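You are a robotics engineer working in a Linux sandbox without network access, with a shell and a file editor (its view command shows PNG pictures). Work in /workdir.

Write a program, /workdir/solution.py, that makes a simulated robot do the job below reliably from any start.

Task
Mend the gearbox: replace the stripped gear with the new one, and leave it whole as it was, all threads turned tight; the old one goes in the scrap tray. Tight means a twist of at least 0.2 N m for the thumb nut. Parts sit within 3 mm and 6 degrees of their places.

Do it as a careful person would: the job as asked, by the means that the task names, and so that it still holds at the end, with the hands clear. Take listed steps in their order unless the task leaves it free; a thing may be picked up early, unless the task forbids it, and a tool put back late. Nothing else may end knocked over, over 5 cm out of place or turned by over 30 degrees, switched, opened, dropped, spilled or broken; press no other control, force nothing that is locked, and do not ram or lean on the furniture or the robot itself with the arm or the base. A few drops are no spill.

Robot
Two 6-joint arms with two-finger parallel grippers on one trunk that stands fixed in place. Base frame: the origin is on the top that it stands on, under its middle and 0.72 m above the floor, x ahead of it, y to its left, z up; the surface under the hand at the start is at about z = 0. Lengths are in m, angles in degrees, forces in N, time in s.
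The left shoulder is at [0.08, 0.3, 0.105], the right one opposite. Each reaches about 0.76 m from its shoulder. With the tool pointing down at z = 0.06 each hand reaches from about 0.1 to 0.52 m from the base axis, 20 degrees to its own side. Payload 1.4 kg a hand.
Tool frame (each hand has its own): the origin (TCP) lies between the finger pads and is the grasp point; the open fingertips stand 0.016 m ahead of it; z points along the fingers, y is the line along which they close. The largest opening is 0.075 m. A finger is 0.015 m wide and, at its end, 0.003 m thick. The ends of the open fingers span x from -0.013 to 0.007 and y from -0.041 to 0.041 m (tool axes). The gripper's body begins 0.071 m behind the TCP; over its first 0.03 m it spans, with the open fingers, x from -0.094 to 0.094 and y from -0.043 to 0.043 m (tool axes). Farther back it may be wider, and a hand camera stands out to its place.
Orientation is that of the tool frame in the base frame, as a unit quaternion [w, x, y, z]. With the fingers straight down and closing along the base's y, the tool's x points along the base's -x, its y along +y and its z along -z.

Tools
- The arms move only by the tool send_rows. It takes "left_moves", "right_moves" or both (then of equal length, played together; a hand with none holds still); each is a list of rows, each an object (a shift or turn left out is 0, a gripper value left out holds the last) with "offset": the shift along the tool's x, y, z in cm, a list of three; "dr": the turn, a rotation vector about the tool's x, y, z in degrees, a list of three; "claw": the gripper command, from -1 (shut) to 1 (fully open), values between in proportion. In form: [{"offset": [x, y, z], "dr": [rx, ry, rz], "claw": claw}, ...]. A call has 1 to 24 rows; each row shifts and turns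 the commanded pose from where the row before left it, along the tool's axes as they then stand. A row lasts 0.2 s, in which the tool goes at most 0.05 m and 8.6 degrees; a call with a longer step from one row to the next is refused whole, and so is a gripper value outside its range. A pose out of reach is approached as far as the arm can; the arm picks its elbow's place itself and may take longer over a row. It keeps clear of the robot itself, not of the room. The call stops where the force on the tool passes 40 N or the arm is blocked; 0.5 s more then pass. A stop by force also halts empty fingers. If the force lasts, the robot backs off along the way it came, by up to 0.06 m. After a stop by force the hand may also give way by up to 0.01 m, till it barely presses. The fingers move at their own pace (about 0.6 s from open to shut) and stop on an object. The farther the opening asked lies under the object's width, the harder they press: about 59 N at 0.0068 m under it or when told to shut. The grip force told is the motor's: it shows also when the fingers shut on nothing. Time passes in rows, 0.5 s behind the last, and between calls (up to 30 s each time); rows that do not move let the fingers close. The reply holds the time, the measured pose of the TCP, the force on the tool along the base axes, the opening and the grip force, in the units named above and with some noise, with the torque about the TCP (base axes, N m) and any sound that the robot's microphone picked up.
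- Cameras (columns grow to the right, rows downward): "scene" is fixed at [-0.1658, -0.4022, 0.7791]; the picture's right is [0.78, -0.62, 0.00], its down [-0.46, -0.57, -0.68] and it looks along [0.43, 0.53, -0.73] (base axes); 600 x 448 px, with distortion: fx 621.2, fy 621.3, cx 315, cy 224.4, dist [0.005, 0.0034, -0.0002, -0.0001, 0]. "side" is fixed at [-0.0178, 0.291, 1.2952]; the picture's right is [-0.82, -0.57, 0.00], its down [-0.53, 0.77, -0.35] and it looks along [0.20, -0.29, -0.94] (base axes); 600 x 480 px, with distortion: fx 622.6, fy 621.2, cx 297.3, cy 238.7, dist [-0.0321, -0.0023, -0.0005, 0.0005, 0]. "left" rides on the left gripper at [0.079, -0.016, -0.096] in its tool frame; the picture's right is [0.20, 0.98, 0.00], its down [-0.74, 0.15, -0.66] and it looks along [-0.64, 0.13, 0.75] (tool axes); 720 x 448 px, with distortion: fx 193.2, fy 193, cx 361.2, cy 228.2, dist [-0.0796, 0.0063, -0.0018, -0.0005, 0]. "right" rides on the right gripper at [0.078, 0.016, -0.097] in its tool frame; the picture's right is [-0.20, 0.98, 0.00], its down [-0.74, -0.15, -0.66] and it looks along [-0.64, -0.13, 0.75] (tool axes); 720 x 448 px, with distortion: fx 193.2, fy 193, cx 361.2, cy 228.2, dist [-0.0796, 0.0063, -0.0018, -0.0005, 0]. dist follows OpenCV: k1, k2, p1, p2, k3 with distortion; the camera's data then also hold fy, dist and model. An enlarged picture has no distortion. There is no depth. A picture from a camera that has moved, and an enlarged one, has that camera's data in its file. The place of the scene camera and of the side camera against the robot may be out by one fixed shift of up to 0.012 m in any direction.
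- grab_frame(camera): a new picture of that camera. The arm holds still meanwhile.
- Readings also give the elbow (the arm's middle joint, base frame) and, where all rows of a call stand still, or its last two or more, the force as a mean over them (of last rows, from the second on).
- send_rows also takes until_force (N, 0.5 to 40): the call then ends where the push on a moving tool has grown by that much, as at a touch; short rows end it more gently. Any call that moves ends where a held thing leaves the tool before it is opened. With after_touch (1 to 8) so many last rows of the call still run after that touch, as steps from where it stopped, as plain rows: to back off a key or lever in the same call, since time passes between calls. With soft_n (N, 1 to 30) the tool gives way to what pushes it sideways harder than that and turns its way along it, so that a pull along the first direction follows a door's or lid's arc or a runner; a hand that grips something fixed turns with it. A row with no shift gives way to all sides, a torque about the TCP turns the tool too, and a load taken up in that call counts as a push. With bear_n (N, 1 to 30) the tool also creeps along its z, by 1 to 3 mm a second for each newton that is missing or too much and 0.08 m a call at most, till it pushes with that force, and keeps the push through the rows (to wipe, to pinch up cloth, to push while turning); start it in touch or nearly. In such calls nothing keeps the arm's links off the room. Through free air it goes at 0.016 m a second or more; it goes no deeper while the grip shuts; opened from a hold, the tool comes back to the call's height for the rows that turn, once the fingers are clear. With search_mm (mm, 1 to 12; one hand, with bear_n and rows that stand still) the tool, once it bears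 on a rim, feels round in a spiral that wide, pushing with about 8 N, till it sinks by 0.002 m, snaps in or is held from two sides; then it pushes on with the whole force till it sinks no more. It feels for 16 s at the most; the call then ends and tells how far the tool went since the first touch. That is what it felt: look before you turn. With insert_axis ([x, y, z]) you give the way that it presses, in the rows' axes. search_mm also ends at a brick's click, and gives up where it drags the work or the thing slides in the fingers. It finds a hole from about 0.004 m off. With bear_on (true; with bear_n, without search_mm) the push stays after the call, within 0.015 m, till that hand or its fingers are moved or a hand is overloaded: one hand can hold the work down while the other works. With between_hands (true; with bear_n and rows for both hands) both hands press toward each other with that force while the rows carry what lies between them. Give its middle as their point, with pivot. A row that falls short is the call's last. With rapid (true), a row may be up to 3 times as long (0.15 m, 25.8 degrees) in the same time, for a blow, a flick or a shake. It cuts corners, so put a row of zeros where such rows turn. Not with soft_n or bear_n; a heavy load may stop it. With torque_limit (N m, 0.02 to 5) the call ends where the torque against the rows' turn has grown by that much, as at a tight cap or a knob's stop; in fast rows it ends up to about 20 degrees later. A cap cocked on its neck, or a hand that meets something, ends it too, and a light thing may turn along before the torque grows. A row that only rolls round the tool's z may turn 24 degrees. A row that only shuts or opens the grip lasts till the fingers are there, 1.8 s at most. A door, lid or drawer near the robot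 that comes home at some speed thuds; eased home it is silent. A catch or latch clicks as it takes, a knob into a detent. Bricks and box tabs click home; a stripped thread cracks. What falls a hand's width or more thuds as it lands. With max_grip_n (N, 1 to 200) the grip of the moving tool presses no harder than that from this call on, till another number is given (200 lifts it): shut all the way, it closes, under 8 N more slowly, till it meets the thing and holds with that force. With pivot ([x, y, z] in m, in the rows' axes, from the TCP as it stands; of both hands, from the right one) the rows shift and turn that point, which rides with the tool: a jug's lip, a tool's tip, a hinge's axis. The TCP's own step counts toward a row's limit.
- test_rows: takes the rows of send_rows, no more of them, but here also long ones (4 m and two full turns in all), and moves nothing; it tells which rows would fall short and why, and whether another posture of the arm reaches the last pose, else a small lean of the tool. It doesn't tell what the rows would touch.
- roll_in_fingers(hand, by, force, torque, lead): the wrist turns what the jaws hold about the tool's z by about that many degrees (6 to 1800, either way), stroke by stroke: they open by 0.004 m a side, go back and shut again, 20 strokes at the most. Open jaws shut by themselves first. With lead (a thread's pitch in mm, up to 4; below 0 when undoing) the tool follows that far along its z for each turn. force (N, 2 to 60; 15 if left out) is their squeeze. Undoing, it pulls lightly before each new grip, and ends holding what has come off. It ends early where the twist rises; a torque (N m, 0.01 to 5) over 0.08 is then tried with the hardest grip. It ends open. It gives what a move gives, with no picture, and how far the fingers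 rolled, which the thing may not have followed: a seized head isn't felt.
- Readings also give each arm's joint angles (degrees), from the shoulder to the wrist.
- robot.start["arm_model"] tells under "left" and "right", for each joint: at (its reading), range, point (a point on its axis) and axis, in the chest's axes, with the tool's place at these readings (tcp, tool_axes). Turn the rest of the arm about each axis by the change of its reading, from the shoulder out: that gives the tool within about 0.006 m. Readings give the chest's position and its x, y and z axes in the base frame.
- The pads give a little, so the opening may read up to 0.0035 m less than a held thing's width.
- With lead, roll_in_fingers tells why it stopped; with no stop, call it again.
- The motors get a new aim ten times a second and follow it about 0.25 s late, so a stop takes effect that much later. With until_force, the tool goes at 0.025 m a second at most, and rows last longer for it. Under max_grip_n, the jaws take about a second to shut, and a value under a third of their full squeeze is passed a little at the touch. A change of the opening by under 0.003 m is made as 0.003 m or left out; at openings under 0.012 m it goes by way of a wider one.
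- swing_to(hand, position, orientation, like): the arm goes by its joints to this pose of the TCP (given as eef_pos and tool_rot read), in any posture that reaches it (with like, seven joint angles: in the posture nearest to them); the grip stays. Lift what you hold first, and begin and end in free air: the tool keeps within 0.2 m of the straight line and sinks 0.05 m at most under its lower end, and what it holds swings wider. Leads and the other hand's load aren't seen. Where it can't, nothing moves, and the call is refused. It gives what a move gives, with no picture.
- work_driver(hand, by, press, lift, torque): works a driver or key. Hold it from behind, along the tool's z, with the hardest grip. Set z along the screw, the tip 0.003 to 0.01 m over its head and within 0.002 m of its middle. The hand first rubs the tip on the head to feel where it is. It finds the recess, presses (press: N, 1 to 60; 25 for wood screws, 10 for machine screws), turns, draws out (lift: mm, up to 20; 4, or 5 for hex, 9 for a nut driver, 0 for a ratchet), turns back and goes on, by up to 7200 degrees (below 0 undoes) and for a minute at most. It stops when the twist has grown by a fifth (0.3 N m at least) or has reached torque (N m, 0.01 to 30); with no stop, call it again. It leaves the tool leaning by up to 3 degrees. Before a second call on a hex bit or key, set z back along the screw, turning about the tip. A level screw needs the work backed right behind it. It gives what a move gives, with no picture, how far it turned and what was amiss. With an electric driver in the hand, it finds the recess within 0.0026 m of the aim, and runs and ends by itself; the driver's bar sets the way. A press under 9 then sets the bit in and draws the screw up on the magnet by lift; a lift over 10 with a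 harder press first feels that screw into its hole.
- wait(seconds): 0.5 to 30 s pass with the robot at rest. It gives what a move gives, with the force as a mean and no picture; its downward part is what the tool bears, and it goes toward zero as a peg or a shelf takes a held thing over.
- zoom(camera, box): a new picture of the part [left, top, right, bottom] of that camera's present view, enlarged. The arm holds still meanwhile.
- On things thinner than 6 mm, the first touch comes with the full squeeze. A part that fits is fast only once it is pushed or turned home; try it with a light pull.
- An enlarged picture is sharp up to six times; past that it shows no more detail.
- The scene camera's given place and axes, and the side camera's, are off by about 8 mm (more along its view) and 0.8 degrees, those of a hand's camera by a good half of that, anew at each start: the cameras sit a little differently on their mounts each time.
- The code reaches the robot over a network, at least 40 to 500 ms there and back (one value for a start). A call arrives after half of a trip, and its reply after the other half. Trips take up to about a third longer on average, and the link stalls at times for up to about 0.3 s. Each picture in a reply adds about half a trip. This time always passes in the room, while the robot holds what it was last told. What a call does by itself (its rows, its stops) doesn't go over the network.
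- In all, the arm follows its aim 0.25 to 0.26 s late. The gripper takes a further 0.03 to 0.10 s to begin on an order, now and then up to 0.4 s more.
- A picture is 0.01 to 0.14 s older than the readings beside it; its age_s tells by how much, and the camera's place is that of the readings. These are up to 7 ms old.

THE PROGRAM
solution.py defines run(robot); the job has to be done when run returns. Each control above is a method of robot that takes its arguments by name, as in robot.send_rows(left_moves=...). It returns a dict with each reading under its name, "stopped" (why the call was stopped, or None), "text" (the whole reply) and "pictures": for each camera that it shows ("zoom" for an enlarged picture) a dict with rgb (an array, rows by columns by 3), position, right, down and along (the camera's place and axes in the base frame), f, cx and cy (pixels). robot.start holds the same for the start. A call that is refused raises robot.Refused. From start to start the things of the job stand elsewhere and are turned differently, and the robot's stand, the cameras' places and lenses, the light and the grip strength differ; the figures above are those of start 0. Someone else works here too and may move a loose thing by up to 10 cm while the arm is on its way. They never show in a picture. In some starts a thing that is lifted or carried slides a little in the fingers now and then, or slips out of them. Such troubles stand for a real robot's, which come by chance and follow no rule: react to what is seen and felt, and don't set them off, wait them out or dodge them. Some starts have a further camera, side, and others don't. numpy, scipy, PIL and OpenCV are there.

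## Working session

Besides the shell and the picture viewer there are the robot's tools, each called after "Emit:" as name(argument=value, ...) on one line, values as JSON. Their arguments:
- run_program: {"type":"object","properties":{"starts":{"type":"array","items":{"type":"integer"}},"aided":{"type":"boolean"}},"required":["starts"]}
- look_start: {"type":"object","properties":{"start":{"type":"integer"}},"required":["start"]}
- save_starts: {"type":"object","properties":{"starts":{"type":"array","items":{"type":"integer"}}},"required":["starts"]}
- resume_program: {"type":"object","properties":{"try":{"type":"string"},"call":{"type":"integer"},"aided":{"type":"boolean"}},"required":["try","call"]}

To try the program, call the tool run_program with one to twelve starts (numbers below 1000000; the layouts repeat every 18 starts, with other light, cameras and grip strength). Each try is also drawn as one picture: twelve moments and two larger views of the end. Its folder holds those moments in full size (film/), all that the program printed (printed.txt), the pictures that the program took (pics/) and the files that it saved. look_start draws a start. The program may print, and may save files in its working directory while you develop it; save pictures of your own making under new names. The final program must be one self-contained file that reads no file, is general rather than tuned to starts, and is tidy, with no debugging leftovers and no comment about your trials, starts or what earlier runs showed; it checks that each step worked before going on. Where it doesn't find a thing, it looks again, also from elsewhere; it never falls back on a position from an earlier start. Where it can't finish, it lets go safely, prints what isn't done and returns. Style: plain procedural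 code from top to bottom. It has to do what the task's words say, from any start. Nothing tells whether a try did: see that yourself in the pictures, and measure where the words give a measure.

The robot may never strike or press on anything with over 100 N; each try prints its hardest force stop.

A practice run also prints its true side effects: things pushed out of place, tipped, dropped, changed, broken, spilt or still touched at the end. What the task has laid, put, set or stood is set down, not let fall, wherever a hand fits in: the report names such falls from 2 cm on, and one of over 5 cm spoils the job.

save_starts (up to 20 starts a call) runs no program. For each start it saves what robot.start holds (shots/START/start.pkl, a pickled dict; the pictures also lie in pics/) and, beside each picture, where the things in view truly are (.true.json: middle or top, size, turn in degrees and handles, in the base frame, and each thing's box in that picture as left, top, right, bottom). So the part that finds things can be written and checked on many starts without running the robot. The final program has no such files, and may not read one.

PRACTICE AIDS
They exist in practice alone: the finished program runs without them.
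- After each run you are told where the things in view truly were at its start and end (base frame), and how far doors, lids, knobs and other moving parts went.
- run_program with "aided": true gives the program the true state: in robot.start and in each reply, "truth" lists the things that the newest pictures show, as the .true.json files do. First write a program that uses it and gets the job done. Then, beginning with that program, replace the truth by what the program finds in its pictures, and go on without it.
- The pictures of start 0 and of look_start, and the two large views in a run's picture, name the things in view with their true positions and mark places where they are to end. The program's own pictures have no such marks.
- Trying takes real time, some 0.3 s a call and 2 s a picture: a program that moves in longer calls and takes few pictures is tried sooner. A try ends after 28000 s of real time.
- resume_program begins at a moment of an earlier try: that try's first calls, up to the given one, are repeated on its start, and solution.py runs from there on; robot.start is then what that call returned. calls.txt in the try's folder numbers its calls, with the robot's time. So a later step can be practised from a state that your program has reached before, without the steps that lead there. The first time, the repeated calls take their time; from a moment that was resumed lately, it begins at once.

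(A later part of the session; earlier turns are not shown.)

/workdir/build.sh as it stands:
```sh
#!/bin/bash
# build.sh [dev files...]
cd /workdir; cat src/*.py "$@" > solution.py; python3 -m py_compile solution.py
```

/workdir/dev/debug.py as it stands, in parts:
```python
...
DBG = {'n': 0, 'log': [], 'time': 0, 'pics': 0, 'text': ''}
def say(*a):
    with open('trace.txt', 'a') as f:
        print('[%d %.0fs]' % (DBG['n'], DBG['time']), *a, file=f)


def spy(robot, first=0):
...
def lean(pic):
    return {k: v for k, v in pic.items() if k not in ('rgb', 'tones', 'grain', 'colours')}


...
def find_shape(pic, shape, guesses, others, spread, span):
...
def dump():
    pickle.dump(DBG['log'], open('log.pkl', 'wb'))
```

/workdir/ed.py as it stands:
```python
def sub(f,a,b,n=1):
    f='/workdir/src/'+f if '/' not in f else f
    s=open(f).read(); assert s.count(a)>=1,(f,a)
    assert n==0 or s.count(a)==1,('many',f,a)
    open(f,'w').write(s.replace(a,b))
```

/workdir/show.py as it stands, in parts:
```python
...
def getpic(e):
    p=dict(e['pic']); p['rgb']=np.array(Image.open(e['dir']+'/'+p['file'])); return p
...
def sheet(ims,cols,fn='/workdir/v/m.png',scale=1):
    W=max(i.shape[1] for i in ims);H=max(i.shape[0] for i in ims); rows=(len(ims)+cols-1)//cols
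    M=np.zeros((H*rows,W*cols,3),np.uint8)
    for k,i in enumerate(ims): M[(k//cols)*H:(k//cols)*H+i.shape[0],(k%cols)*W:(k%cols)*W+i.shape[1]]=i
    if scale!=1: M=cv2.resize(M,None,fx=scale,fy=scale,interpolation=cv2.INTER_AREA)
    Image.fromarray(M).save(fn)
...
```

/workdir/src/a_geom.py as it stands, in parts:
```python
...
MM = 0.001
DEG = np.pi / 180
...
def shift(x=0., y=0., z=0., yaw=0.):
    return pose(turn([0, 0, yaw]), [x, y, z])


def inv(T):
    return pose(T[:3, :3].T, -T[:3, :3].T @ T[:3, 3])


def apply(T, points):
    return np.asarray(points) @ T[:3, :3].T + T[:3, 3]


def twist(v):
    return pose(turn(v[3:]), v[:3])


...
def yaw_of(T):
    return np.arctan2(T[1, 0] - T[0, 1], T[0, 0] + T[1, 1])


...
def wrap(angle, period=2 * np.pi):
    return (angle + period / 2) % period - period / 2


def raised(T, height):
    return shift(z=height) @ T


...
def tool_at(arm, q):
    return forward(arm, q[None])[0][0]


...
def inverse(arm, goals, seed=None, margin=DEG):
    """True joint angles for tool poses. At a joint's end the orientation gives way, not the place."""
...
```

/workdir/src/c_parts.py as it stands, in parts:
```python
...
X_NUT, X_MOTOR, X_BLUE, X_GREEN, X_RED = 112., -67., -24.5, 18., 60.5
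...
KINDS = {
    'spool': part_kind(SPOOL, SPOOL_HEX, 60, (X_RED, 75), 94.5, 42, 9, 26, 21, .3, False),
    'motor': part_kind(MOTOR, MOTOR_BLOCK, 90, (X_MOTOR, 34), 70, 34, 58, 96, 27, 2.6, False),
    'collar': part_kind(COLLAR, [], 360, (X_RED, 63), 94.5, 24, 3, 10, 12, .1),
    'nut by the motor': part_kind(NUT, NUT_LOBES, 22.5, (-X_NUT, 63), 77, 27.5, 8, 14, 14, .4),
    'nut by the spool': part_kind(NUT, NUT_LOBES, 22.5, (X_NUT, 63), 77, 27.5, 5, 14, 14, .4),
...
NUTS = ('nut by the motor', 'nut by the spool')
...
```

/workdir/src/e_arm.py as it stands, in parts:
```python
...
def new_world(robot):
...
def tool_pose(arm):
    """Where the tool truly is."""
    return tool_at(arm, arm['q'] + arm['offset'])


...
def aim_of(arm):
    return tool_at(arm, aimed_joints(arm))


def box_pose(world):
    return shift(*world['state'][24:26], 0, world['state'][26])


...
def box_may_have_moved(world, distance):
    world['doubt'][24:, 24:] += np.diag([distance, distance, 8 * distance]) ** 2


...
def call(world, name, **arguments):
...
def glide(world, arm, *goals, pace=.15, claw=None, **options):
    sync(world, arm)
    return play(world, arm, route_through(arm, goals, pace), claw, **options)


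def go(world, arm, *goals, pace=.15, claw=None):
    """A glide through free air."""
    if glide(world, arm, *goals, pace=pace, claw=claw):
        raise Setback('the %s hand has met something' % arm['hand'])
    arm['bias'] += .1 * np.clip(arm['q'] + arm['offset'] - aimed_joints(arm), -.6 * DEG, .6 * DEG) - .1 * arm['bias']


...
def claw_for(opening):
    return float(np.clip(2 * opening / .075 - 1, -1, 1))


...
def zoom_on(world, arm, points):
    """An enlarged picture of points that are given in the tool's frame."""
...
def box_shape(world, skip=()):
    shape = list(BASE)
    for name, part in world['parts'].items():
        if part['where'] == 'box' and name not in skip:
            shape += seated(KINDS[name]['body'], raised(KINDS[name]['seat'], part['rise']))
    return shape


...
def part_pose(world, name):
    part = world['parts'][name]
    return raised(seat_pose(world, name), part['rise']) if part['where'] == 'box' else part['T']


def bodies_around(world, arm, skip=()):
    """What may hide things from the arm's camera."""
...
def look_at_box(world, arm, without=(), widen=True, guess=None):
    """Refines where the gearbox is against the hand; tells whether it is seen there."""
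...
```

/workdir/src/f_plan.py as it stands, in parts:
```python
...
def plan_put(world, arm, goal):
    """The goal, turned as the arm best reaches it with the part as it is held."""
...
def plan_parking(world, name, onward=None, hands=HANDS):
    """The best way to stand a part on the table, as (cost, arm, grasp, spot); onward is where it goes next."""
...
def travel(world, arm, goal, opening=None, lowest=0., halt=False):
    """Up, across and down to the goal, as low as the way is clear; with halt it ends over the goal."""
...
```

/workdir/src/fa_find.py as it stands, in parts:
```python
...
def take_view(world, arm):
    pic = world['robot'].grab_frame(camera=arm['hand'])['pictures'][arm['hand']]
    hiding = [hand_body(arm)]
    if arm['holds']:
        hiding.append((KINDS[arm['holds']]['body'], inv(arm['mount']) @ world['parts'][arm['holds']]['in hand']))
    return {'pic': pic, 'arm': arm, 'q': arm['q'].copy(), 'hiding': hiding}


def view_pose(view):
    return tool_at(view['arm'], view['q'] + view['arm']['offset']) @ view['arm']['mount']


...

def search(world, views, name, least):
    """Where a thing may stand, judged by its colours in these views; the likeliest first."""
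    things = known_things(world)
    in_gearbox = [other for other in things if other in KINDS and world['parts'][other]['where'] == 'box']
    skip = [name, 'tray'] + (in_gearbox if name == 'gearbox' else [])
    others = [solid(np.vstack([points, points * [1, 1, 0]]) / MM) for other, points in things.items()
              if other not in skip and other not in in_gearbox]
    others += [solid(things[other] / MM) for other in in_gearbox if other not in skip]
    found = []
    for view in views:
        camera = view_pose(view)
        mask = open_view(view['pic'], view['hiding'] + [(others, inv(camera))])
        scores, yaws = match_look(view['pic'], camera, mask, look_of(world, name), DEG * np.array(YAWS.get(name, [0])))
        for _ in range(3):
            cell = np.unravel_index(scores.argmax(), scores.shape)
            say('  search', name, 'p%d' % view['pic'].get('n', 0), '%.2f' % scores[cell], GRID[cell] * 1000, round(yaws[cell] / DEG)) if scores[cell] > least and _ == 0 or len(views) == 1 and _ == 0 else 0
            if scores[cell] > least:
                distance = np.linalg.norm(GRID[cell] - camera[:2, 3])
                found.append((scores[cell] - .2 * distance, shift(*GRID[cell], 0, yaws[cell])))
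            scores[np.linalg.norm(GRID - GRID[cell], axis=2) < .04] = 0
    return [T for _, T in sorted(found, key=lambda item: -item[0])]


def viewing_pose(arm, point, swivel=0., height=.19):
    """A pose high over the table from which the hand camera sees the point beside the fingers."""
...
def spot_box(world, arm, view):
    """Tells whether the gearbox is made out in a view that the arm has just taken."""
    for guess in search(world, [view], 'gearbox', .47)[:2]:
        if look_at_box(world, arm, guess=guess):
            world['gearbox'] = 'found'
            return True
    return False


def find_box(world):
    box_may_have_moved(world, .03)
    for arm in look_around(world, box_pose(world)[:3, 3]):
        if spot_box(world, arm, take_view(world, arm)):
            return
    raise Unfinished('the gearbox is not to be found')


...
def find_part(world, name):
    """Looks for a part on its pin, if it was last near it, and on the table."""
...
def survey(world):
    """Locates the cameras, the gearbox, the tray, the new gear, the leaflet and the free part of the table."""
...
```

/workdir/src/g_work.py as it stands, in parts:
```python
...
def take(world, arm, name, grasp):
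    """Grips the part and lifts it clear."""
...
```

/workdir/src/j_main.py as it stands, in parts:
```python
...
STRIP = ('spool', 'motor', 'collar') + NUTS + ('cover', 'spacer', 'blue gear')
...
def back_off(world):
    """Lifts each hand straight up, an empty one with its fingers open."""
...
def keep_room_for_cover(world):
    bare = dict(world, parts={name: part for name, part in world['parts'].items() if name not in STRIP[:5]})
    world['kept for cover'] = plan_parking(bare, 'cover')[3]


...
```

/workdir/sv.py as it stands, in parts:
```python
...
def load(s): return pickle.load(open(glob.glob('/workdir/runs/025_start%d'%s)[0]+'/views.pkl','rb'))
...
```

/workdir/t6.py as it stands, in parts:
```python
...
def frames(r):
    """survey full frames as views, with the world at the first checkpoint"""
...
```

```bash
cd /workdir && python3 - <<'EOF'
from ed import sub
sub('fa_find.py','''    for guess in search(world, [view], 'gearbox', .47)[:2]:
        if look_at_box(world, arm, guess=guess):
''','''    camera = view_pose(view)
    fits = [find_shape(view['pic'], box_shape(world), [inv(camera) @ T], view['hiding'], [.05] * 3 + [.1] * 3, .09)
            for T in [box_pose(world)] + search(world, [view], 'gearbox', .47)[:2]]
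    for fit in sorted(fits, key=lambda fit: -fit['score'])[:2]:
        if look_at_box(world, arm, guess=camera @ fit['T']):
''')
sub('fa_find.py','''    return [T for _, T in sorted(found, key=lambda item: -item[0])]
''','''    ranks = [score + .06 * sum(are_alike(T, other) for _, other in found) for score, T in found]
    return [found[i][1] for i in np.argsort(ranks)[::-1]]
''')
sub('fa_find.py','''def search(''','''def are_alike(T, other):
    return np.linalg.norm(T[:2, 3] - other[:2, 3]) < .035 and abs(wrap(yaw_of(T) - yaw_of(other), np.pi)) < 10 * DEG


def search(''')
EOF
cat slips.py | head -30; python3 slips.py 2>&1 | tail -20; python3 - <<'EOF'
import pickle
L=pickle.load(open('/workdir/runs/032_start73/log.pkl','rb'))
T=[e for e in L if 'reply' in e and e['reply'].get('truth')]
print(T[-1]['n'],T[-1]['reply']['truth'])
EOF
```

```text
"""slips.py run : calls around each slip"""
import sys,glob,pickle,numpy as np
for d in sorted(glob.glob('/workdir/runs/%s*'%sys.argv[1])):
    try: log=[e for e in pickle.load(open(d+'/log.pkl','rb')) if 'reply' in e]
    except Exception: continue
    for i,e in enumerate(log):
        if 'left the tool' in str(e['reply'].get('stopped')):
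            h='left' if 'left hand' in e['reply']['stopped'] else 'right'; print('##',d[-11:],h)
            for f in log[max(0,i-int(sys.argv[2])):i+1]:
                r=f['reply']
                if 'time' in r and h+'_eef_pos' in r: print('  ',f['n'],'%.1f'%r['time'],f['call'],len(f['args'].get(h+'_moves',[])),(np.array(r[h+'_eef_pos'])*1000).round().astype(int),r[h+'_opening'],r[h+'_gripper_force'],r[h+'_contact_force'],str(r['stopped'])[:20])
Traceback (most recent call last):
  File "/workdir/slips.py", line 3, in <module>
    for d in sorted(glob.glob('/workdir/runs/%s*'%sys.argv[1])):
                                                  ~~~~~~~~^^^
IndexError: list index out of range
1370 [{'name': 'gearbox base', 'centre': [0.372, 0.238, 0.038], 'size': [0.26, 0.08, 0.076], 'yaw': -22.0, 'tilt': 0, 'foot_top_z': [0.0, 0.076]}, {'name': 'output gear', 'centre': [0.428, 0.216, 0.054], 'size': [0.064, 0.064, 0.08], 'yaw': -22.0, 'tilt': 0, 'foot_top_z': [0.014, 0.094]}, {'name': 'spacer', 'centre': [0.349, 0.248, 0.019], 'size': [0.016, 0.016, 0.01], 'yaw': -22.0, 'tilt': 0, 'foot_top_z': [0.014, 0.024]}, {'name': 'gear', 'centre': [0.389, 0.232, 0.03], 'size': [0.064, 0.064, 0.031], 'yaw': -21.0, 'tilt': 0, 'foot_top_z': [0.014, 0.045]}, {'name': 'blue gear', 'centre': [0.349, 0.248, 0.04], 'size': [0.064, 0.064, 0.031], 'yaw': -22.0, 'tilt': 0, 'foot_top_z': [0.024, 0.055]}, {'name': 'pillar', 'centre': [0.268, 0.28, 0.035], 'size': [0.016, 0.016, 0.042], 'yaw': -24.0, 'tilt': 0, 'foot_top_z': [0.014, 0.056]}, {'name': 'pillar', 'centre': [0.475, 0.197, 0.035], 'size': [0.016, 0.016, 0.042], 'yaw': -20.0, 'tilt': 0, 'foot_top_z': [0.014, 0.056]}, {'name': 'gearbox cover', 'centre': [0.372, 0.239, 0.063], 'size': [0.256, 0.048, 0.014], 'yaw': -22.0, 'tilt': 0, 'foot_top_z':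 [0.056, 0.07]}, {'name': 'shaft collar', 'centre': [0.481, 0.257, 0.005], 'size': [0.024, 0.024, 0.01], 'yaw': -83.0, 'tilt': 0, 'foot_top_z': [0.0, 0.01]}, {'name': 'thumb nut', 'centre': [0.268, 0.281, 0.07], 'size': [0.027, 0.027, 0.014], 'yaw': 22.0, 'tilt': 180, 'foot_top_z': [0.063, 0.077]}, {'name': 'thumb nut', 'centre': [0.098, 0.094, 0.007], 'size': [0.027, 0.027, 0.014], 'yaw': -103.0, 'tilt': 0, 'foot_top_z': [0.0, 0.014]}, {'name': 'winch motor', 'centre': [0.123, 0.471, 0.048], 'size': [0.038, 0.038, 0.096], 'yaw': 1.0, 'tilt': 0, 'foot_top_z': [0.0, 0.096]}, {'name': 'spool', 'centre': [0.136, 0.051, 0.013], 'size': [0.042, 0.042, 0.026], 'yaw': -120.0, 'tilt': 0, 'foot_top_z': [0.0, 0.026]}, {'name': 'stripped gear', 'centre': [0.274, 0.506, 0.02], 'size': [0.064, 0.064, 0.031], 'yaw': 97.0, 'tilt': 0, 'foot_top_z': [0.004, 0.035]}, {'name': 'scrap tray', 'top': [0.274, 0.51, 0.004], 'size': [0.144, 0.104], 'yaw': -87.0}, {'name': 'scrap tray', 'centre': [0.274, 0.51, 0.015], 'size': [0.15, 0.11, 0.03], 'yaw': -87.0, 'tilt': 0, 'foot_top_z': [0.0, 0.03]}]
```

```bash
cd /workdir && cat > dev/drops.py <<'EOF'


TRUE_NAMES = {'spool': 'spool', 'motor': 'winch motor', 'collar': 'shaft collar', 'cover': 'gearbox cover', 'spacer': 'spacer',
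              'blue gear': 'blue gear', 'stripped gear': 'stripped gear', 'new gear': 'gear', NUTS[0]: 'thumb nut', NUTS[1]: 'thumb nut'}


def truth_now(world):
    world['robot'].grab_frame(camera='scene')
    return DBG['log'][-1]['reply'].get('truth', [])


def true_thing(world, name, near, truth):
    known = [part_pose(world, n)[:2, 3] for n, p in world['parts'].items() if n != name and TRUE_NAMES[n] == TRUE_NAMES[name] and p['where'] != 'lost']
    if name == 'spacer':
        known.append((box_pose(world) @ shift(X_BLUE * MM))[:2, 3])
    c = [t for t in truth if t['name'] == TRUE_NAMES[name] and 'centre' in t and all(np.linalg.norm(t['centre'][:2] - k) > .014 for k in known)]
    return min(c, key=lambda t: np.linalg.norm(t['centre'][:2] - near[:2]), default=None)


def drop_it(world, arm, goal, rng, lean=0.):
    """Carries toward goal and opens the fingers on the way."""
    name = arm['holds']
    part = world['parts'][name]
    end = raised(plan_put(world, arm, goal), .018) @ inv(part['in hand'])
    start = aim_of(arm)
    share = rng.uniform(.25, .9)
    q = inverse(arm, [start, end])[0]
    mid = tool_at(arm, q[0] + (q[1] - q[0]) * share)
    mid[:3, 3] = start[:3, 3] + share * (end[:3, 3] - start[:3, 3])
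    mid[2, 3] = max(start[2, 3], .13)
    go(world, arm, raised(start, max(0, .13 - start[2, 3])), mid @ twist([0, 0, 0, 0, lean, 0]))
    part['where'], part['T'], arm['holds'] = 'lost', tool_pose(arm) @ part['in hand'], None
    way = (end[:3, 3] - start[:3, 3]) * [1, 1, 0]
    glide(world, arm, shift(*way / np.linalg.norm(way) * .03) @ aim_of(arm), claw=claw_for(KINDS[name]['width'] + .02), pace=.1)
    call(world, 'wait', seconds=3)
    say('DROPPED', name, part['T'][:3, 3] * 1000, lean / DEG)
EOF
cat > dev/d1.py <<'EOF'


def run(robot):
    rng = np.random.default_rng(int(abs(robot.start['left_eef_pos'][0] * 1e4 + robot.start['right_eef_pos'][2] * 3e4)))
    DBG['quiet'] = True
    try:
        world = new_world(spy(robot))
        survey(world)
        keep_room_for_cover(world)
        for name in STRIP + ('stripped gear', 'new gear'):
            say('=====', name)
            try:
                part = world['parts'][name]
                if part['where'] == 'lost':
                    find_part(world, name)
                cost, arm, grasp, spot = plan_parking(world, name)
                take(world, arm, name, grasp)
                drop_it(world, arm, spot, rng, rng.choice([0, 0, .3, .6]) * (name != 'cover'))
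                last = part['T'].copy()
                record = {'name': name, 'last': last, 'views': [], 'zooms': []}
                t = None
                for swivel in (0, 50, -50):
                    travel(world, arm, viewing_pose(arm, last[:3, 3] if t is None else np.array(t['centre']), swivel * DEG), .03, .18)
                    view = take_view(world, arm)
                    seen = DBG['log'][-1]['reply'].get('truth', [])
                    t = true_thing(world, name, last[:3, 3], seen + (truth_now(world) if swivel == 0 else [])) or t
                    record['views'].append({'pic': lean(view['pic']), 'hand': arm['hand'], 'camera': view_pose(view), 'hiding': view['hiding']})
                    if t:
                        r = max(t['size']) / 2 + .012
                        pic = zoom_on(world, arm, apply(inv(tool_pose(arm)), t['centre'] + r * np.vstack([np.eye(3), -np.eye(3)])))
                        record['zooms'].append({'pic': lean(pic), 'camera': tool_pose(arm) @ arm['mount'], 'others': bodies_around(world, arm, [name])})
                    if swivel == 0:
                        record['world'] = pickle.dumps({k: v for k, v in world.items() if k != 'robot'})
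                record['truth'] = t
                say('TRUTH', name, t)
                pickle.dump(record, open('drop_%s.pkl' % name.replace(' ', '_'), 'wb'))
                if t:
                    part.update(where='table', T=shift(*t['centre'][:2], t['foot_top_z'][0], t['yaw'] * DEG))
                box_may_have_moved(world, .003)
            except (Setback, Unfinished) as e:
                say('SETBACK', e)
                back_off(world)
                if world['gearbox'] == 'lost':
                    find_box(world)
                if part['where'] == 'box':
                    break
    except Exception:
        import traceback; say(traceback.format_exc())
    finally:
        dump()
EOF
./build.sh dev/debug.py dev/drops.py dev/d1.py
```

```text
(no output)
```

Emit:
run_program(starts=[200,201,202,203,204,205,206,212], aided=true)

```text
start 200: the program ran to its end; ended at 732 s after 473 calls; force stops 0; side effects: winch worn was dropped, not set down; picture: runs/037_start200/film.png
truly, at the start (base frame, m): gearbox base middle [0.183, 0.05, 0.038], turned -92.0 degrees; output gear middle [0.181, -0.01, 0.054], turned -92.0 degrees; gear middle [0.385, -0.149, 0.016], turned -153.0 degrees; blue gear middle [0.184, 0.075, 0.04], turned -92.0 degrees; pillar middle [0.188, 0.162, 0.035], turned -92.0 degrees; pillar middle [0.179, -0.061, 0.035], turned -92.0 degrees; gearbox cover middle [0.183, 0.05, 0.063], turned -92.0 degrees; thumb nut middle [0.188, 0.162, 0.07], turned -92.0 degrees; thumb nut middle [0.179, -0.062, 0.07], turned -92.0 degrees; winch motor middle [0.186, 0.117, 0.082], turned -92.0 degrees; spool middle [0.181, -0.01, 0.088], turned -92.0 degrees; stripped gear middle [0.182, 0.033, 0.03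], turned -92.0 degrees; scrap tray top [0.379, 0.045, 0.004], turned -138.0 degrees; scrap tray middle [0.379, 0.045, 0.015], turned -138.0 degrees; leaflet middle [0.6, -0.103, 0.133], turned -95.0 degrees
truly, at the end (base frame, m): gearbox base middle [0.188, 0.051, 0.038], turned -93.0 degrees; output gear middle [0.184, -0.009, 0.054], turned -95.0 degrees; spacer middle [0.189, 0.075, 0.019], turned -93.0 degrees; gear middle [0.385, -0.149, 0.016], turned -153.0 degrees; blue gear middle [0.279, -0.095, 0.017], turned 127.0 degrees; spacer middle [0.128, 0.085, 0.005], turned -75.0 degrees; pillar middle [0.194, 0.162, 0.035], turned -93.0 degrees; pillar middle [0.181, -0.061, 0.035], turned -93.0 degrees; gearbox cover middle [0.324, 0.224, 0.007], turned -104.0 degrees; shaft collar middle [0.239, -0.023, 0.005], turned -39.0 degrees; thumb nut middle [0.266, 0.051, 0.007], turned -80.0 degrees; thumb nut middle [0.248, -0.107, 0.007], turned 4.0 degrees; winch motor middle [0.228, 0.291, 0.019], turned 30.0 degrees; spool middle [0.122, -0.172, 0.021], turned -142.0 degrees; stripped gear middle [0.218, -0.106, 0.017], turned -40.0 degrees; scrap tray top [0.383, 0.039, 0.004], turned -134.0 degrees

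start 201: the program ran to its end; ended at 747 s after 489 calls; force stops 0; side effects: scrap tray was pushed out of place; winch worn was dropped, not set down; picture: runs/037_start201/film.png
truly, at the start (base frame, m): gearbox base middle [0.248, -0.05, 0.038], turned -108.0 degrees; output gear middle [0.229, -0.108, 0.054], turned -108.0 degrees; gear middle [0.331, -0.246, 0.016], turned 177.0 degrees; blue gear middle [0.256, -0.027, 0.04], turned -108.0 degrees; pillar middle [0.284, 0.056, 0.035], turned -108.0 degrees; pillar middle [0.213, -0.157, 0.035], turned -108.0 degrees; gearbox cover middle [0.248, -0.05, 0.063], turned -108.0 degrees; thumb nut middle [0.284, 0.056, 0.07], turned -108.0 degrees; thumb nut middle [0.213, -0.157, 0.07], turned -108.0 degrees; winch motor middle [0.27, 0.013, 0.082], turned -108.0 degrees; spool middle [0.229, -0.108, 0.088], turned -108.0 degrees; stripped gear middle [0.243, -0.067, 0.03], turned -108.0 degrees; scrap tray top [0.324, 0.26, 0.004], turned -87.0 degrees; scrap tray middle [0.324, 0.26, 0.015], turned -87.0 degrees; leaflet middle [0.574, -0.05, 0.133], turned -86.0 degrees
truly, at the end (base frame, m): gearbox base middle [0.251, -0.051, 0.038], turned -112.0 degrees; output gear middle [0.229, -0.106, 0.054], turned -112.0 degrees; spacer middle [0.26, -0.028, 0.019], turned -111.0 degrees; gear middle [0.346, -0.306, 0.019], turned 178.0 degrees; blue gear middle [0.3, -0.304, 0.016], turned 45.0 degrees; spacer middle [0.311, -0.084, 0.005], turned -37.0 degrees; pillar middle [0.292, 0.054, 0.035], turned -112.0 degrees; pillar middle [0.21, -0.155, 0.035], turned -112.0 degrees; gearbox cover middle [0.168, 0.009, 0.007], turned -107.0 degrees; shaft collar middle [0.26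, -0.28, 0.005], turned -145.0 degrees; thumb nut middle [0.258, 0.149, 0.007], turned 138.0 degrees; thumb nut middle [0.256, -0.322, 0.007], turned 163.0 degrees; winch motor middle [0.293, 0.253, 0.019], turned -34.0 degrees; spool middle [0.332, -0.159, 0.013], turned -25.0 degrees; stripped gear middle [0.309, -0.207, 0.016], turned -12.0 degrees; scrap tray top [0.427, 0.224, 0.004], turned -121.0 degrees

start 202: the program ran to its end; ended at 836 s after 459 calls; force stops 0; side effects: winch worn was dropped, not set down; picture: runs/037_start202/film.png
truly, at the start (base frame, m): gearbox base middle [0.316, -0.17, 0.038], turned -76.0 degrees; output gear middle [0.331, -0.228, 0.054], turned -76.0 degrees; spacer middle [0.31, -0.146, 0.019], turned -76.0 degrees; gear middle [0.176, -0.063, 0.016], turned 59.0 degrees; blue gear middle [0.31, -0.146, 0.04], turned -76.0 degrees; pillar middle [0.289, -0.061, 0.035], turned -76.0 degrees; pillar middle [0.344, -0.279, 0.035], turned -76.0 degrees; gearbox cover middle [0.316, -0.17, 0.063], turned -76.0 degrees; shaft collar middle [0.331, -0.228, 0.068], turned -76.0 degrees; thumb nut middle [0.289, -0.061, 0.07], turned -76.0 degrees; thumb nut middle [0.344, -0.279, 0.07], turned -76.0 degrees; winch motor middle [0.3, -0.105, 0.082], turned -76.0 degrees; spool middle [0.331, -0.228, 0.088], turned -76.0 degrees; stripped gear middle [0.321, -0.187, 0.03], turned -76.0 degrees; scrap tray top [0.324, 0.16, 0.004], turned -87.0 degrees; scrap tray middle [0.324, 0.16, 0.015], turned -87.0 degrees
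truly, at the end (base frame, m): gearbox base middle [0.313, -0.17, 0.038], turned -76.0 degrees; output gear middle [0.327, -0.229, 0.054], turned -76.0 degrees; spacer middle [0.307, -0.147, 0.019], turned -76.0 degrees; gear middle [0.173, -0.124, 0.016], turned 62.0 degrees; blue gear middle [0.28, 0.029, 0.016], turned -99.0 degrees; spacer middle [0.15, -0.196, 0.005], turned -43.0 degrees; pillar middle [0.287, -0.062, 0.035], turned -77.0 degrees; gearbox cover middle [0.267, -0.32, 0.005], turned -31.0 degrees; shaft collar middle [0.09, -0.356, 0.012], turned -111.0 degrees; thumb nut middle [0.255, -0.141, 0.014], turned -166.0 degrees; thumb nut middle [0.351, -0.314, 0.007], turned -148.0 degrees; winch motor middle [0.255, -0.224, 0.048], turned -57.0 degrees; spool middle [0.251, -0.402, 0.013], turned 36.0 degrees; stripped gear middle [0.223, -0.369, 0.02], turned -102.0 degrees; scrap tray top [0.324, 0.16, 0.004], turned -87.0 degrees; scrap tray middle [0.324, 0.16, 0.015], turned -87.0 degrees

start 203: the program ran to its end; ended at 870 s after 585 calls; force stops 0; side effects: winch spool on the floor; winch worn was dropped, not set down; picture: runs/037_start203/film.png
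truly, at the start (base frame, m): gearbox base middle [0.211, 0.024, 0.038], turned -143.0 degrees; output gear middle [0.162, -0.012, 0.054], turned -143.0 degrees; gear middle [0.255, -0.28, 0.016], turned -46.0 degrees; blue gear middle [0.23, 0.038, 0.04], turned -143.0 degrees; pillar middle [0.3, 0.091, 0.035], turned -143.0 degrees; pillar middle [0.121, -0.043, 0.035], turned -143.0 degrees; gearbox cover middle [0.211, 0.024, 0.063], turned -143.0 degrees; thumb nut middle [0.3, 0.091, 0.07], turned -143.0 degrees; thumb nut middle [0.121, -0.043, 0.07], turned -143.0 degrees; winch motor middle [0.264, 0.064, 0.082], turned -143.0 degrees; spool middle [0.162, -0.012, 0.088], turned -143.0 degrees; stripped gear middle [0.196, 0.013, 0.03], turned -143.0 degrees; scrap tray top [0.274, 0.31, 0.004], turned -87.0 degrees; scrap tray middle [0.274, 0.31, 0.015], turned -87.0 degrees; leaflet middle [0.467, 0.009, 0.133], turned -86.0 degrees
truly, at the end (base frame, m): gearbox base middle [0.209, 0.025, 0.038], turned -143.0 degrees; output gear middle [0.161, -0.011, 0.054], turned -143.0 degrees; spacer middle [0.229, 0.039, 0.019], turned -143.0 degrees; gear middle [0.265, -0.186, 0.016], turned -45.0 degrees; blue gear middle [0.243, -0.025, 0.017], turned -76.0 degrees; spacer middle [0.169, 0.084, 0.005], turned -160.0 degrees; pillar middle [0.299, 0.092, 0.035], turned -143.0 degrees; pillar middle [0.12, -0.042, 0.035], turned -143.0 degrees; gearbox cover middle [0.276, -0.35, 0.007], turned -148.0 degrees; shaft collar middle [0.185, -0.095, 0.005], turned -96.0 degrees; thumb nut middle [0.256, 0.219, 0.007], turned -156.0 degrees; thumb nut middle [0.164, -0.112, 0.007], turned 135.0 degrees; winch motor middle [0.099, 0.141, 0.019], turned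 111.0 degrees; spool middle [0.144, -1.029, -0.699], turned 13.0 degrees; stripped gear middle [0.211, -0.086, 0.016], turned -75.0 degrees; scrap tray top [0.274, 0.31, 0.004], turned -87.0 degrees

start 204: the program ran to its end; ended at 827 s after 485 calls; force stops 0; side effects: winch worn was dropped, not set down; picture: runs/037_start204/film.png
truly, at the start (base frame, m): gearbox base middle [0.203, -0.041, 0.038], turned -80.0 degrees; output gear middle [0.213, -0.1, 0.054], turned -80.0 degrees; gear middle [0.258, -0.254, 0.016], turned -114.0 degrees; blue gear middle [0.198, -0.017, 0.04], turned -80.0 degrees; pillar middle [0.183, 0.07, 0.035], turned -80.0 degrees; pillar middle [0.222, -0.151, 0.035], turned -80.0 degrees; gearbox cover middle [0.203, -0.041, 0.063], turned -80.0 degrees; shaft collar middle [0.213, -0.1, 0.068], turned -80.0 degrees; thumb nut middle [0.183, 0.07, 0.07], turned -80.0 degrees; thumb nut middle [0.222, -0.151, 0.07], turned -80.0 degrees; winch motor middle [0.191, 0.025, 0.082], turned -80.0 degrees; spool middle [0.213, -0.1, 0.088], turned -80.0 degrees; stripped gear middle [0.206, -0.058, 0.03], turned -80.0 degrees; scrap tray top [0.324, 0.26, 0.004], turned -87.0 degrees; scrap tray middle [0.324, 0.26, 0.015], turned -87.0 degrees; leaflet middle [0.547, 0.022, 0.133], turned -89.0 degrees
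truly, at the end (base frame, m): gearbox base middle [0.201, -0.04, 0.038], turned -79.0 degrees; output gear middle [0.212, -0.099, 0.054], turned -79.0 degrees; spacer middle [0.197, -0.016, 0.019], turned -79.0 degrees; gear middle [0.257, -0.28, 0.016], turned -114.0 degrees; blue gear middle [0.283, 0.081, 0.019], turned -15.0 degrees; spacer middle [0.154, -0.091, 0.008], turned 1.0 degrees; pillar middle [0.18, 0.07, 0.035], turned -79.0 degrees; pillar middle [0.221, -0.15, 0.035], turned -79.0 degrees; gearbox cover middle [0.292, -0.07, 0.007], turned -85.0 degrees; shaft collar middle [0.085, -0.115, 0.005], turned -34.0 degrees; thumb nut middle [0.309, 0.06, 0.011], turned 9.0 degrees; thumb nut middle [0.132, -0.114, 0.007], turned 103.0 degrees; winch motor middle [0.158, 0.179, 0.019], turned -51.0 degrees; spool middle [-0.024, -0.083, 0.013], turned -74.0 degrees; stripped gear middle [0.309, -0.125, 0.023], turned -110.0 degrees; scrap tray top [0.324, 0.26, 0.004], turned -87.0 degrees

start 205: the program ran to its end; ended at 875 s after 519 calls; force stops 0; side effects: winch worn was dropped, not set down; picture: runs/037_start205/film.png
truly, at the start (base frame, m): gearbox base middle [0.235, 0.003, 0.038], turned -119.0 degrees; output gear middle [0.205, -0.05, 0.054], turned -119.0 degrees; spacer middle [0.247, 0.024, 0.019], turned -119.0 degrees; gear middle [0.239, -0.266, 0.016], turned -180.0 degrees; blue gear middle [0.247, 0.024, 0.04], turned -119.0 degrees; pillar middle [0.289, 0.101, 0.035], turned -119.0 degrees; pillar middle [0.18, -0.095, 0.035], turned -119.0 degrees; gearbox cover middle [0.235, 0.003, 0.063], turned -119.0 degrees; shaft collar middle [0.205, -0.05, 0.068], turned -119.0 degrees; thumb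 nut middle [0.289, 0.101, 0.07], turned -119.0 degrees; thumb nut middle [0.18, -0.095, 0.07], turned -119.0 degrees; winch motor middle [0.267, 0.061, 0.082], turned -119.0 degrees; spool middle [0.205, -0.05, 0.088], turned -119.0 degrees; stripped gear middle [0.226, -0.013, 0.03], turned -119.0 degrees; scrap tray top [0.324, 0.26, 0.004], turned -87.0 degrees; scrap tray middle [0.324, 0.26, 0.015], turned -87.0 degrees
truly, at the end (base frame, m): gearbox base middle [0.237, 0.002, 0.038], turned -121.0 degrees; output gear middle [0.206, -0.05, 0.054], turned -121.0 degrees; spacer middle [0.25, 0.023, 0.019], turned -121.0 degrees; gear middle [0.251, -0.292, 0.016], turned -180.0 degrees; blue gear middle [0.278, -0.136, 0.016], turned -13.0 degrees; spacer middle [0.263, -0.059, 0.005], turned -51.0 degrees; pillar middle [0.294, 0.098, 0.035], turned -121.0 degrees; pillar middle [0.18, -0.095, 0.035], turned -121.0 degrees; gearbox cover middle [0.149, 0.094, 0.007], turned -105.0 degrees; shaft collar middle [0.345, -0.121, 0.005], turned -132.0 degrees; thumb nut middle [0.256, 0.196, 0.007], turned -128.0 degrees; thumb nut middle [0.192, -0.154, 0.007], turned -31.0 degrees; winch motor middle [0.233, 0.289, 0.048], turned -43.0 degrees; spool middle [0.365, -0.191, 0.014], turned 158.0 degrees; stripped gear middle [0.337, -0.234, 0.016], turned -15.0 degrees; scrap tray top [0.324, 0.26, 0.004], turned -87.0 degrees

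start 206: the program ran to its end; ended at 804 s after 489 calls; force stops 0; side effects: none; picture: runs/037_start206/film.png
truly, at the start (base frame, m): gearbox base middle [0.362, 0.04, 0.038], turned -134.0 degrees; output gear middle [0.32, -0.003, 0.054], turned -134.0 degrees; spacer middle [0.379, 0.057, 0.019], turned -134.0 degrees; gear middle [0.188, -0.177, 0.016], turned -138.0 degrees; blue gear middle [0.379, 0.057, 0.04], turned -134.0 degrees; pillar middle [0.44, 0.12, 0.035], turned -134.0 degrees; pillar middle [0.284, -0.041, 0.035], turned -134.0 degrees; gearbox cover middle [0.362, 0.04, 0.063], turned -134.0 degrees; thumb nut middle [0.44, 0.12, 0.07], turned -134.0 degrees; thumb nut middle [0.284, -0.041, 0.07], turned -134.0 degrees; winch motor middle [0.409, 0.088, 0.082], turned -134.0 degrees; spool middle [0.32, -0.003, 0.088], turned -134.0 degrees; stripped gear middle [0.35, 0.027, 0.03], turned -134.0 degrees; scrap tray top [0.249, 0.306, 0.004], turned 4.0 degrees; scrap tray middle [0.249, 0.306, 0.015], turned 4.0 degrees; leaflet middle [0.616, 0.11, 0.133], turned -92.0 degrees
truly, at the end (base frame, m): gearbox base middle [0.361, 0.044, 0.038], turned -134.0 degrees; output gear middle [0.319, 0.001, 0.054], turned -134.0 degrees; spacer middle [0.378, 0.061, 0.019], turned -135.0 degrees; gear middle [0.16, -0.116, 0.016], turned -134.0 degrees; blue gear middle [0.226, 0.112, 0.016], turned -18.0 degrees; spacer middle [0.319, 0.11, 0.008], turned 61.0 degrees; pillar middle [0.439, 0.124, 0.035], turned -134.0 degrees; pillar middle [0.283, -0.037, 0.035], turned -134.0 degrees; gearbox cover middle [0.272, 0.069, 0.007], turned -136.0 degrees; shaft collar middle [0.157, -0.044, 0.012], turned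 170.0 degrees; thumb nut middle [0.313, 0.183, 0.007], turned 103.0 degrees; thumb nut middle [0.274, -0.105, 0.007], turned 114.0 degrees; winch motor middle [0.361, 0.251, 0.019], turned -151.0 degrees; spool middle [0.248, -0.06, 0.013], turned -73.0 degrees; stripped gear middle [0.283, 0.068, 0.023], turned 164.0 degrees; scrap tray top [0.249, 0.306, 0.004], turned 4.0 degrees

start 212: the program ran to its end; ended at 786 s after 463 calls; force stops 0; side effects: winch collar on the floor; winch worn was dropped, not set down; picture: runs/037_start212/film.png
truly, at the start (base frame, m): gearbox base middle [0.375, -0.167, 0.038], turned -104.0 degrees; output gear middle [0.36, -0.226, 0.054], turned -104.0 degrees; gear middle [0.233, -0.08, 0.016], turned 77.0 degrees; blue gear middle [0.381, -0.143, 0.04], turned -104.0 degrees; pillar middle [0.402, -0.059, 0.035], turned -104.0 degrees; pillar middle [0.347, -0.276, 0.035], turned -104.0 degrees; gearbox cover middle [0.375, -0.167, 0.063], turned -104.0 degrees; thumb nut middle [0.402, -0.059, 0.07], turned -104.0 degrees; thumb nut middle [0.347, -0.276, 0.07], turned -104.0 degrees; winch motor middle [0.391, -0.102, 0.082], turned -104.0 degrees; spool middle [0.36, -0.226, 0.088], turned -104.0 degrees; stripped gear middle [0.37, -0.184, 0.03], turned -104.0 degrees; scrap tray top [0.324, 0.26, 0.004], turned -87.0 degrees; scrap tray middle [0.324, 0.26, 0.015], turned -87.0 degrees; leaflet middle [0.599, -0.03, 0.133], turned -93.0 degrees
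truly, at the end (base frame, m): gearbox base middle [0.365, -0.223, 0.038], turned -102.0 degrees; output gear middle [0.353, -0.281, 0.054], turned -103.0 degrees; spacer middle [0.37, -0.198, 0.019], turned -102.0 degrees; gear middle [0.274, -0.061, 0.016], turned 42.0 degrees; blue gear middle [0.275, -0.239, 0.018], turned 43.0 degrees; spacer middle [0.307, -0.164, 0.005], turned 21.0 degrees; pillar middle [0.389, -0.113, 0.035], turned -103.0 degrees; pillar middle [0.341, -0.332, 0.035], turned -102.0 degrees; gearbox cover middle [0.207, -0.122, 0.007], turned -87.0 degrees; shaft collar middle [-0.237, -0.236, -0.708], turned 35.0 degrees; thumb nut middle [0.345, -0.037, 0.007], turned 172.0 degrees; thumb nut middle [0.333, -0.363, 0.007], turned -133.0 degrees; winch motor middle [0.144, -0.345, 0.019], turned 8.0 degrees; spool middle [0.269, -0.19, 0.013], turned -151.0 degrees; stripped gear middle [0.279, -0.334, 0.016], turned 99.0 degrees; scrap tray top [0.324, 0.26, 0.004], turned -87.0 degrees
```

```bash
cd /workdir
grep -h "SETBACK\|Trace" runs/037_*/trace.txt | cut -c1-120; cat > dr.py <<'EOF'
exec(open('/workdir/show.py').read().split("if __name__")[0])
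def say(*a): pass
def records(pattern='037_*',name='*'):
    out=[]
    for f in sorted(glob.glob('/workdir/runs/%s/drop_%s.pkl'%(pattern,name))):
        r=pickle.load(open(f,'rb')); r['dir']=f.rsplit('/',1)[0]; r['tag']=r['dir'][-3:]; out.append(r)
    return out
def pic_of(r,v):
    return getpic({'pic':v['pic'],'dir':r['dir']})
EOF
python3 - <<'EOF'
exec(open('/workdir/dr.py').read())
for n in KINDS:
    s=[]
    for r in records(name=n.replace(' ','_')):
        t=r['truth']
        s.append('%s:'%r['tag']+('none' if not t else 't%d z%d d%d(h%d)'%(t['tilt'],t['foot_top_z'][0]*1000,1000*np.linalg.norm(t['centre'][:2]-r['last'][:2,3]),r['last'][2,3]*1000)))
    print(n,' | '.join(s))
EOF
```

```text
[470 729s] SETBACK the new gear is not where it was
[456 831s] SETBACK the new gear is not where it was
[71 136s] SETBACK the robot itself is in the way of the right hand
[393 670s] SETBACK the fingers have not closed on the spacer
[460 782s] SETBACK the new gear is not where it was
spool 200:t90 z-8 d21(h104) | 201:t180 z0 d64(h106) | 202:t0 z0 d193(h108) | 203:t90 z-728 d979(h106) | 205:t0 z0 d180(h108) | 206:t0 z0 d8(h107) | 212:t180 z0 d63(h104)
motor 200:t93 z-2 d124(h82) | 201:t93 z-2 d115(h79) | 202:t0 z0 d6(h80) | 203:t93 z-2 d134(h77) | 204:t93 z-2 d93(h83) | 205:t0 z0 d3(h80) | 206:t93 z-2 d57(h85) | 212:t93 z-2 d217(h79)
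collar 200:t0 z0 d10(h110) | 201:t180 z0 d108(h113) | 202:t90 z-4 d239(h113) | 203:t0 z0 d19(h113) | 204:t0 z0 d86(h111) | 205:t180 z0 d123(h115) | 206:t90 z0 d54(h113) | 212:t90 z-1 d17(h113)
nut by the motor 200:t0 z0 d120(h108) | 201:t0 z0 d21(h105) | 202:t134 z-1 d34(h106) | 203:t180 z0 d61(h107) | 204:t0 z63 d7(h107) | 205:t180 z0 d40(h105) | 206:t0 z0 d7(h107) | 212:t0 z0 d10(h105)
nut by the spool 200:t180 z0 d56(h107) | 201:t0 z0 d6(h107) | 202:t180 z0 d55(h106) | 203:t0 z0 d9(h108) | 204:t0 z0 d33(h107) | 205:t0 z0 d11(h107) | 206:t0 z0 d7(h108) | 212:t180 z0 d32(h110)
cover 200:t0 z0 d5(h113) | 201:t0 z0 d3(h112) | 202:t178 z-7 d49(h113) | 203:t0 z0 d20(h112) | 204:t0 z0 d8(h113) | 205:t0 z0 d2(h113) | 206:t0 z0 d21(h117) | 212:t0 z0 d10(h114)
spacer 200:t180 z0 d14(h111) | 201:t0 z0 d4(h110) | 202:t0 z0 d116(h110) | 203:t180 z0 d42(h109) | 204:t90 z-3 d29(h109) | 205:t0 z0 d6(h109) | 212:t180 z0 d11(h109)
blue gear 200:t5 z-2 d54(h91) | 201:t0 z0 d5(h90) | 202:t0 z0 d50(h92) | 203:t5 z-2 d6(h92) | 204:t20 z-11 d8(h91) | 205:t0 z0 d5(h93) | 206:t0 z0 d37(h100) | 212:t65 z-4 d41(h88)
stripped gear 200:t8 z-3 d12(h92) | 201:t17 z-9 d73(h92) | 202:t27 z-15 d17(h98) | 203:t0 z0 d19(h90) | 204:t180 z7 d53(h91) | 205:t0 z0 d19(h94) | 206:t0 z7 d13(h88) | 212:t176 z-2 d35(h90)
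new gear 201:t18 z-6 d24(h91) | 203:t0 z0 d60(h93) | 204:t0 z0 d10(h91) | 205:t0 z0 d11(h91) | 206:t0 z0 d20(h100)
```

```bash
cd /workdir && python3 - <<'EOF'
exec(open('/workdir/dr.py').read())
ims=[]
for n,tags in (('nut_by_the_motor',['202','203','200']),('nut_by_the_spool',['200']),('spool',['200','201','202']),('collar',['202','206']),('spacer',['204']),('stripped_gear',['204','212'])):
    for r in records(name=n):
        if r['tag'] in tags:
            for z in r['zooms'][:2]:
                im=pic_of(r,z)['rgb']; h,w=im.shape[:2]; im=cv2.resize(im[:,w//2-h//2:w//2+h//2],(300,300),interpolation=cv2.INTER_AREA).copy()
                im=(255*(im/255.)**.8).astype(np.uint8)
                cv2.putText(im,'%s %s t%d'%(n[:5],r['tag'],r['truth']['tilt']),(3,14),0,.5,(255,255,255),1); ims.append(im)
sheet(ims,6)
EOF
```

```text
(no output)
```

View /workdir/v/m.png

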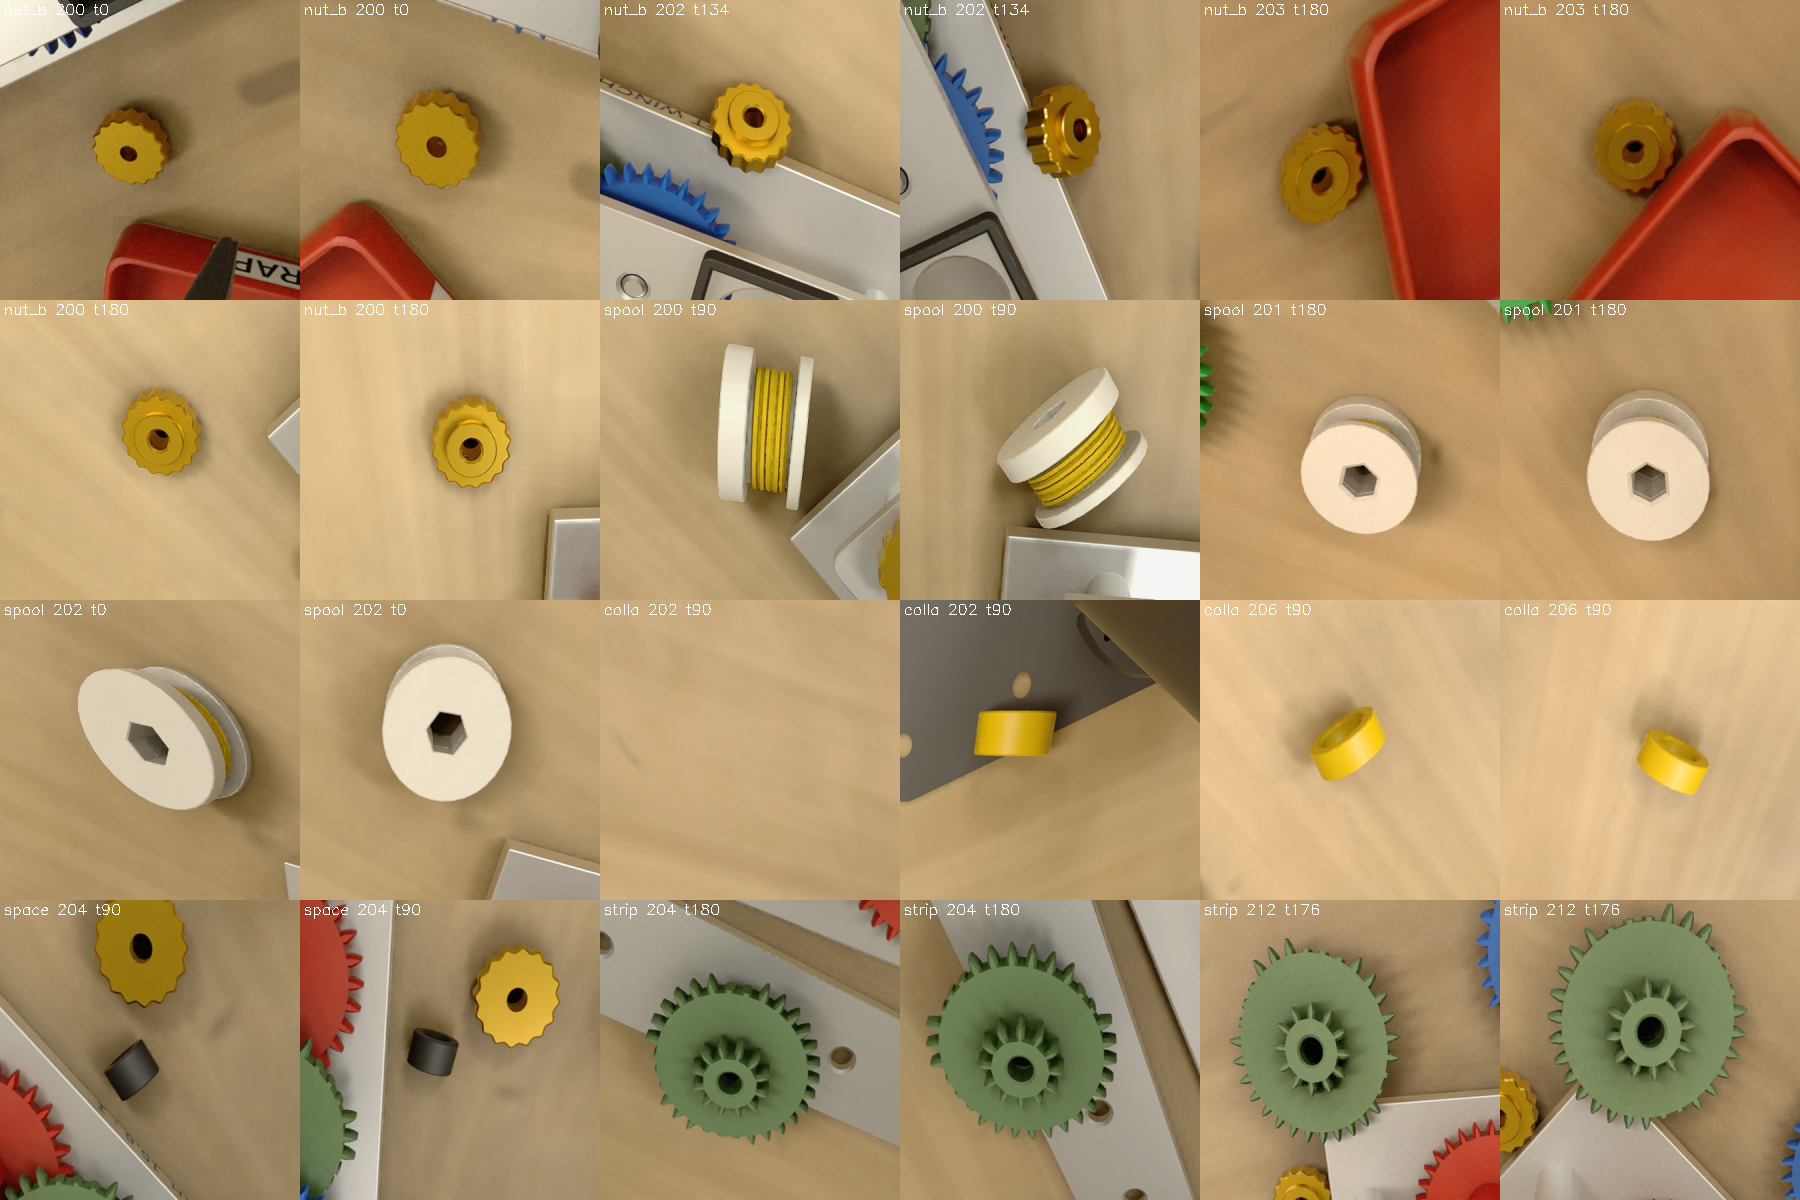

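```bash
cd /workdir && python3 - <<'EOF'
exec(open('/workdir/dr.py').read())
ims=[]
for n,tags in (('motor',['200','201','203','204','212']),('cover',['202']),('blue_gear',['212','204']),('stripped_gear',['202'])):
    for r in records(name=n):
        if r['tag'] in tags:
            for z in r['zooms'][1:3]:
                im=pic_of(r,z)['rgb']; h,w=im.shape[:2]; im=cv2.resize(im[:,w//2-h//2:w//2+h//2],(300,300),interpolation=cv2.INTER_AREA).copy()
                im=(255*(im/255.)**.8).astype(np.uint8)
                cv2.putText(im,'%s %s t%d'%(n[:5],r['tag'],r['truth']['tilt']),(3,14),0,.5,(255,255,255),1); ims.append(im)
sheet(ims,6)
EOF
```

```text
(no output)
```

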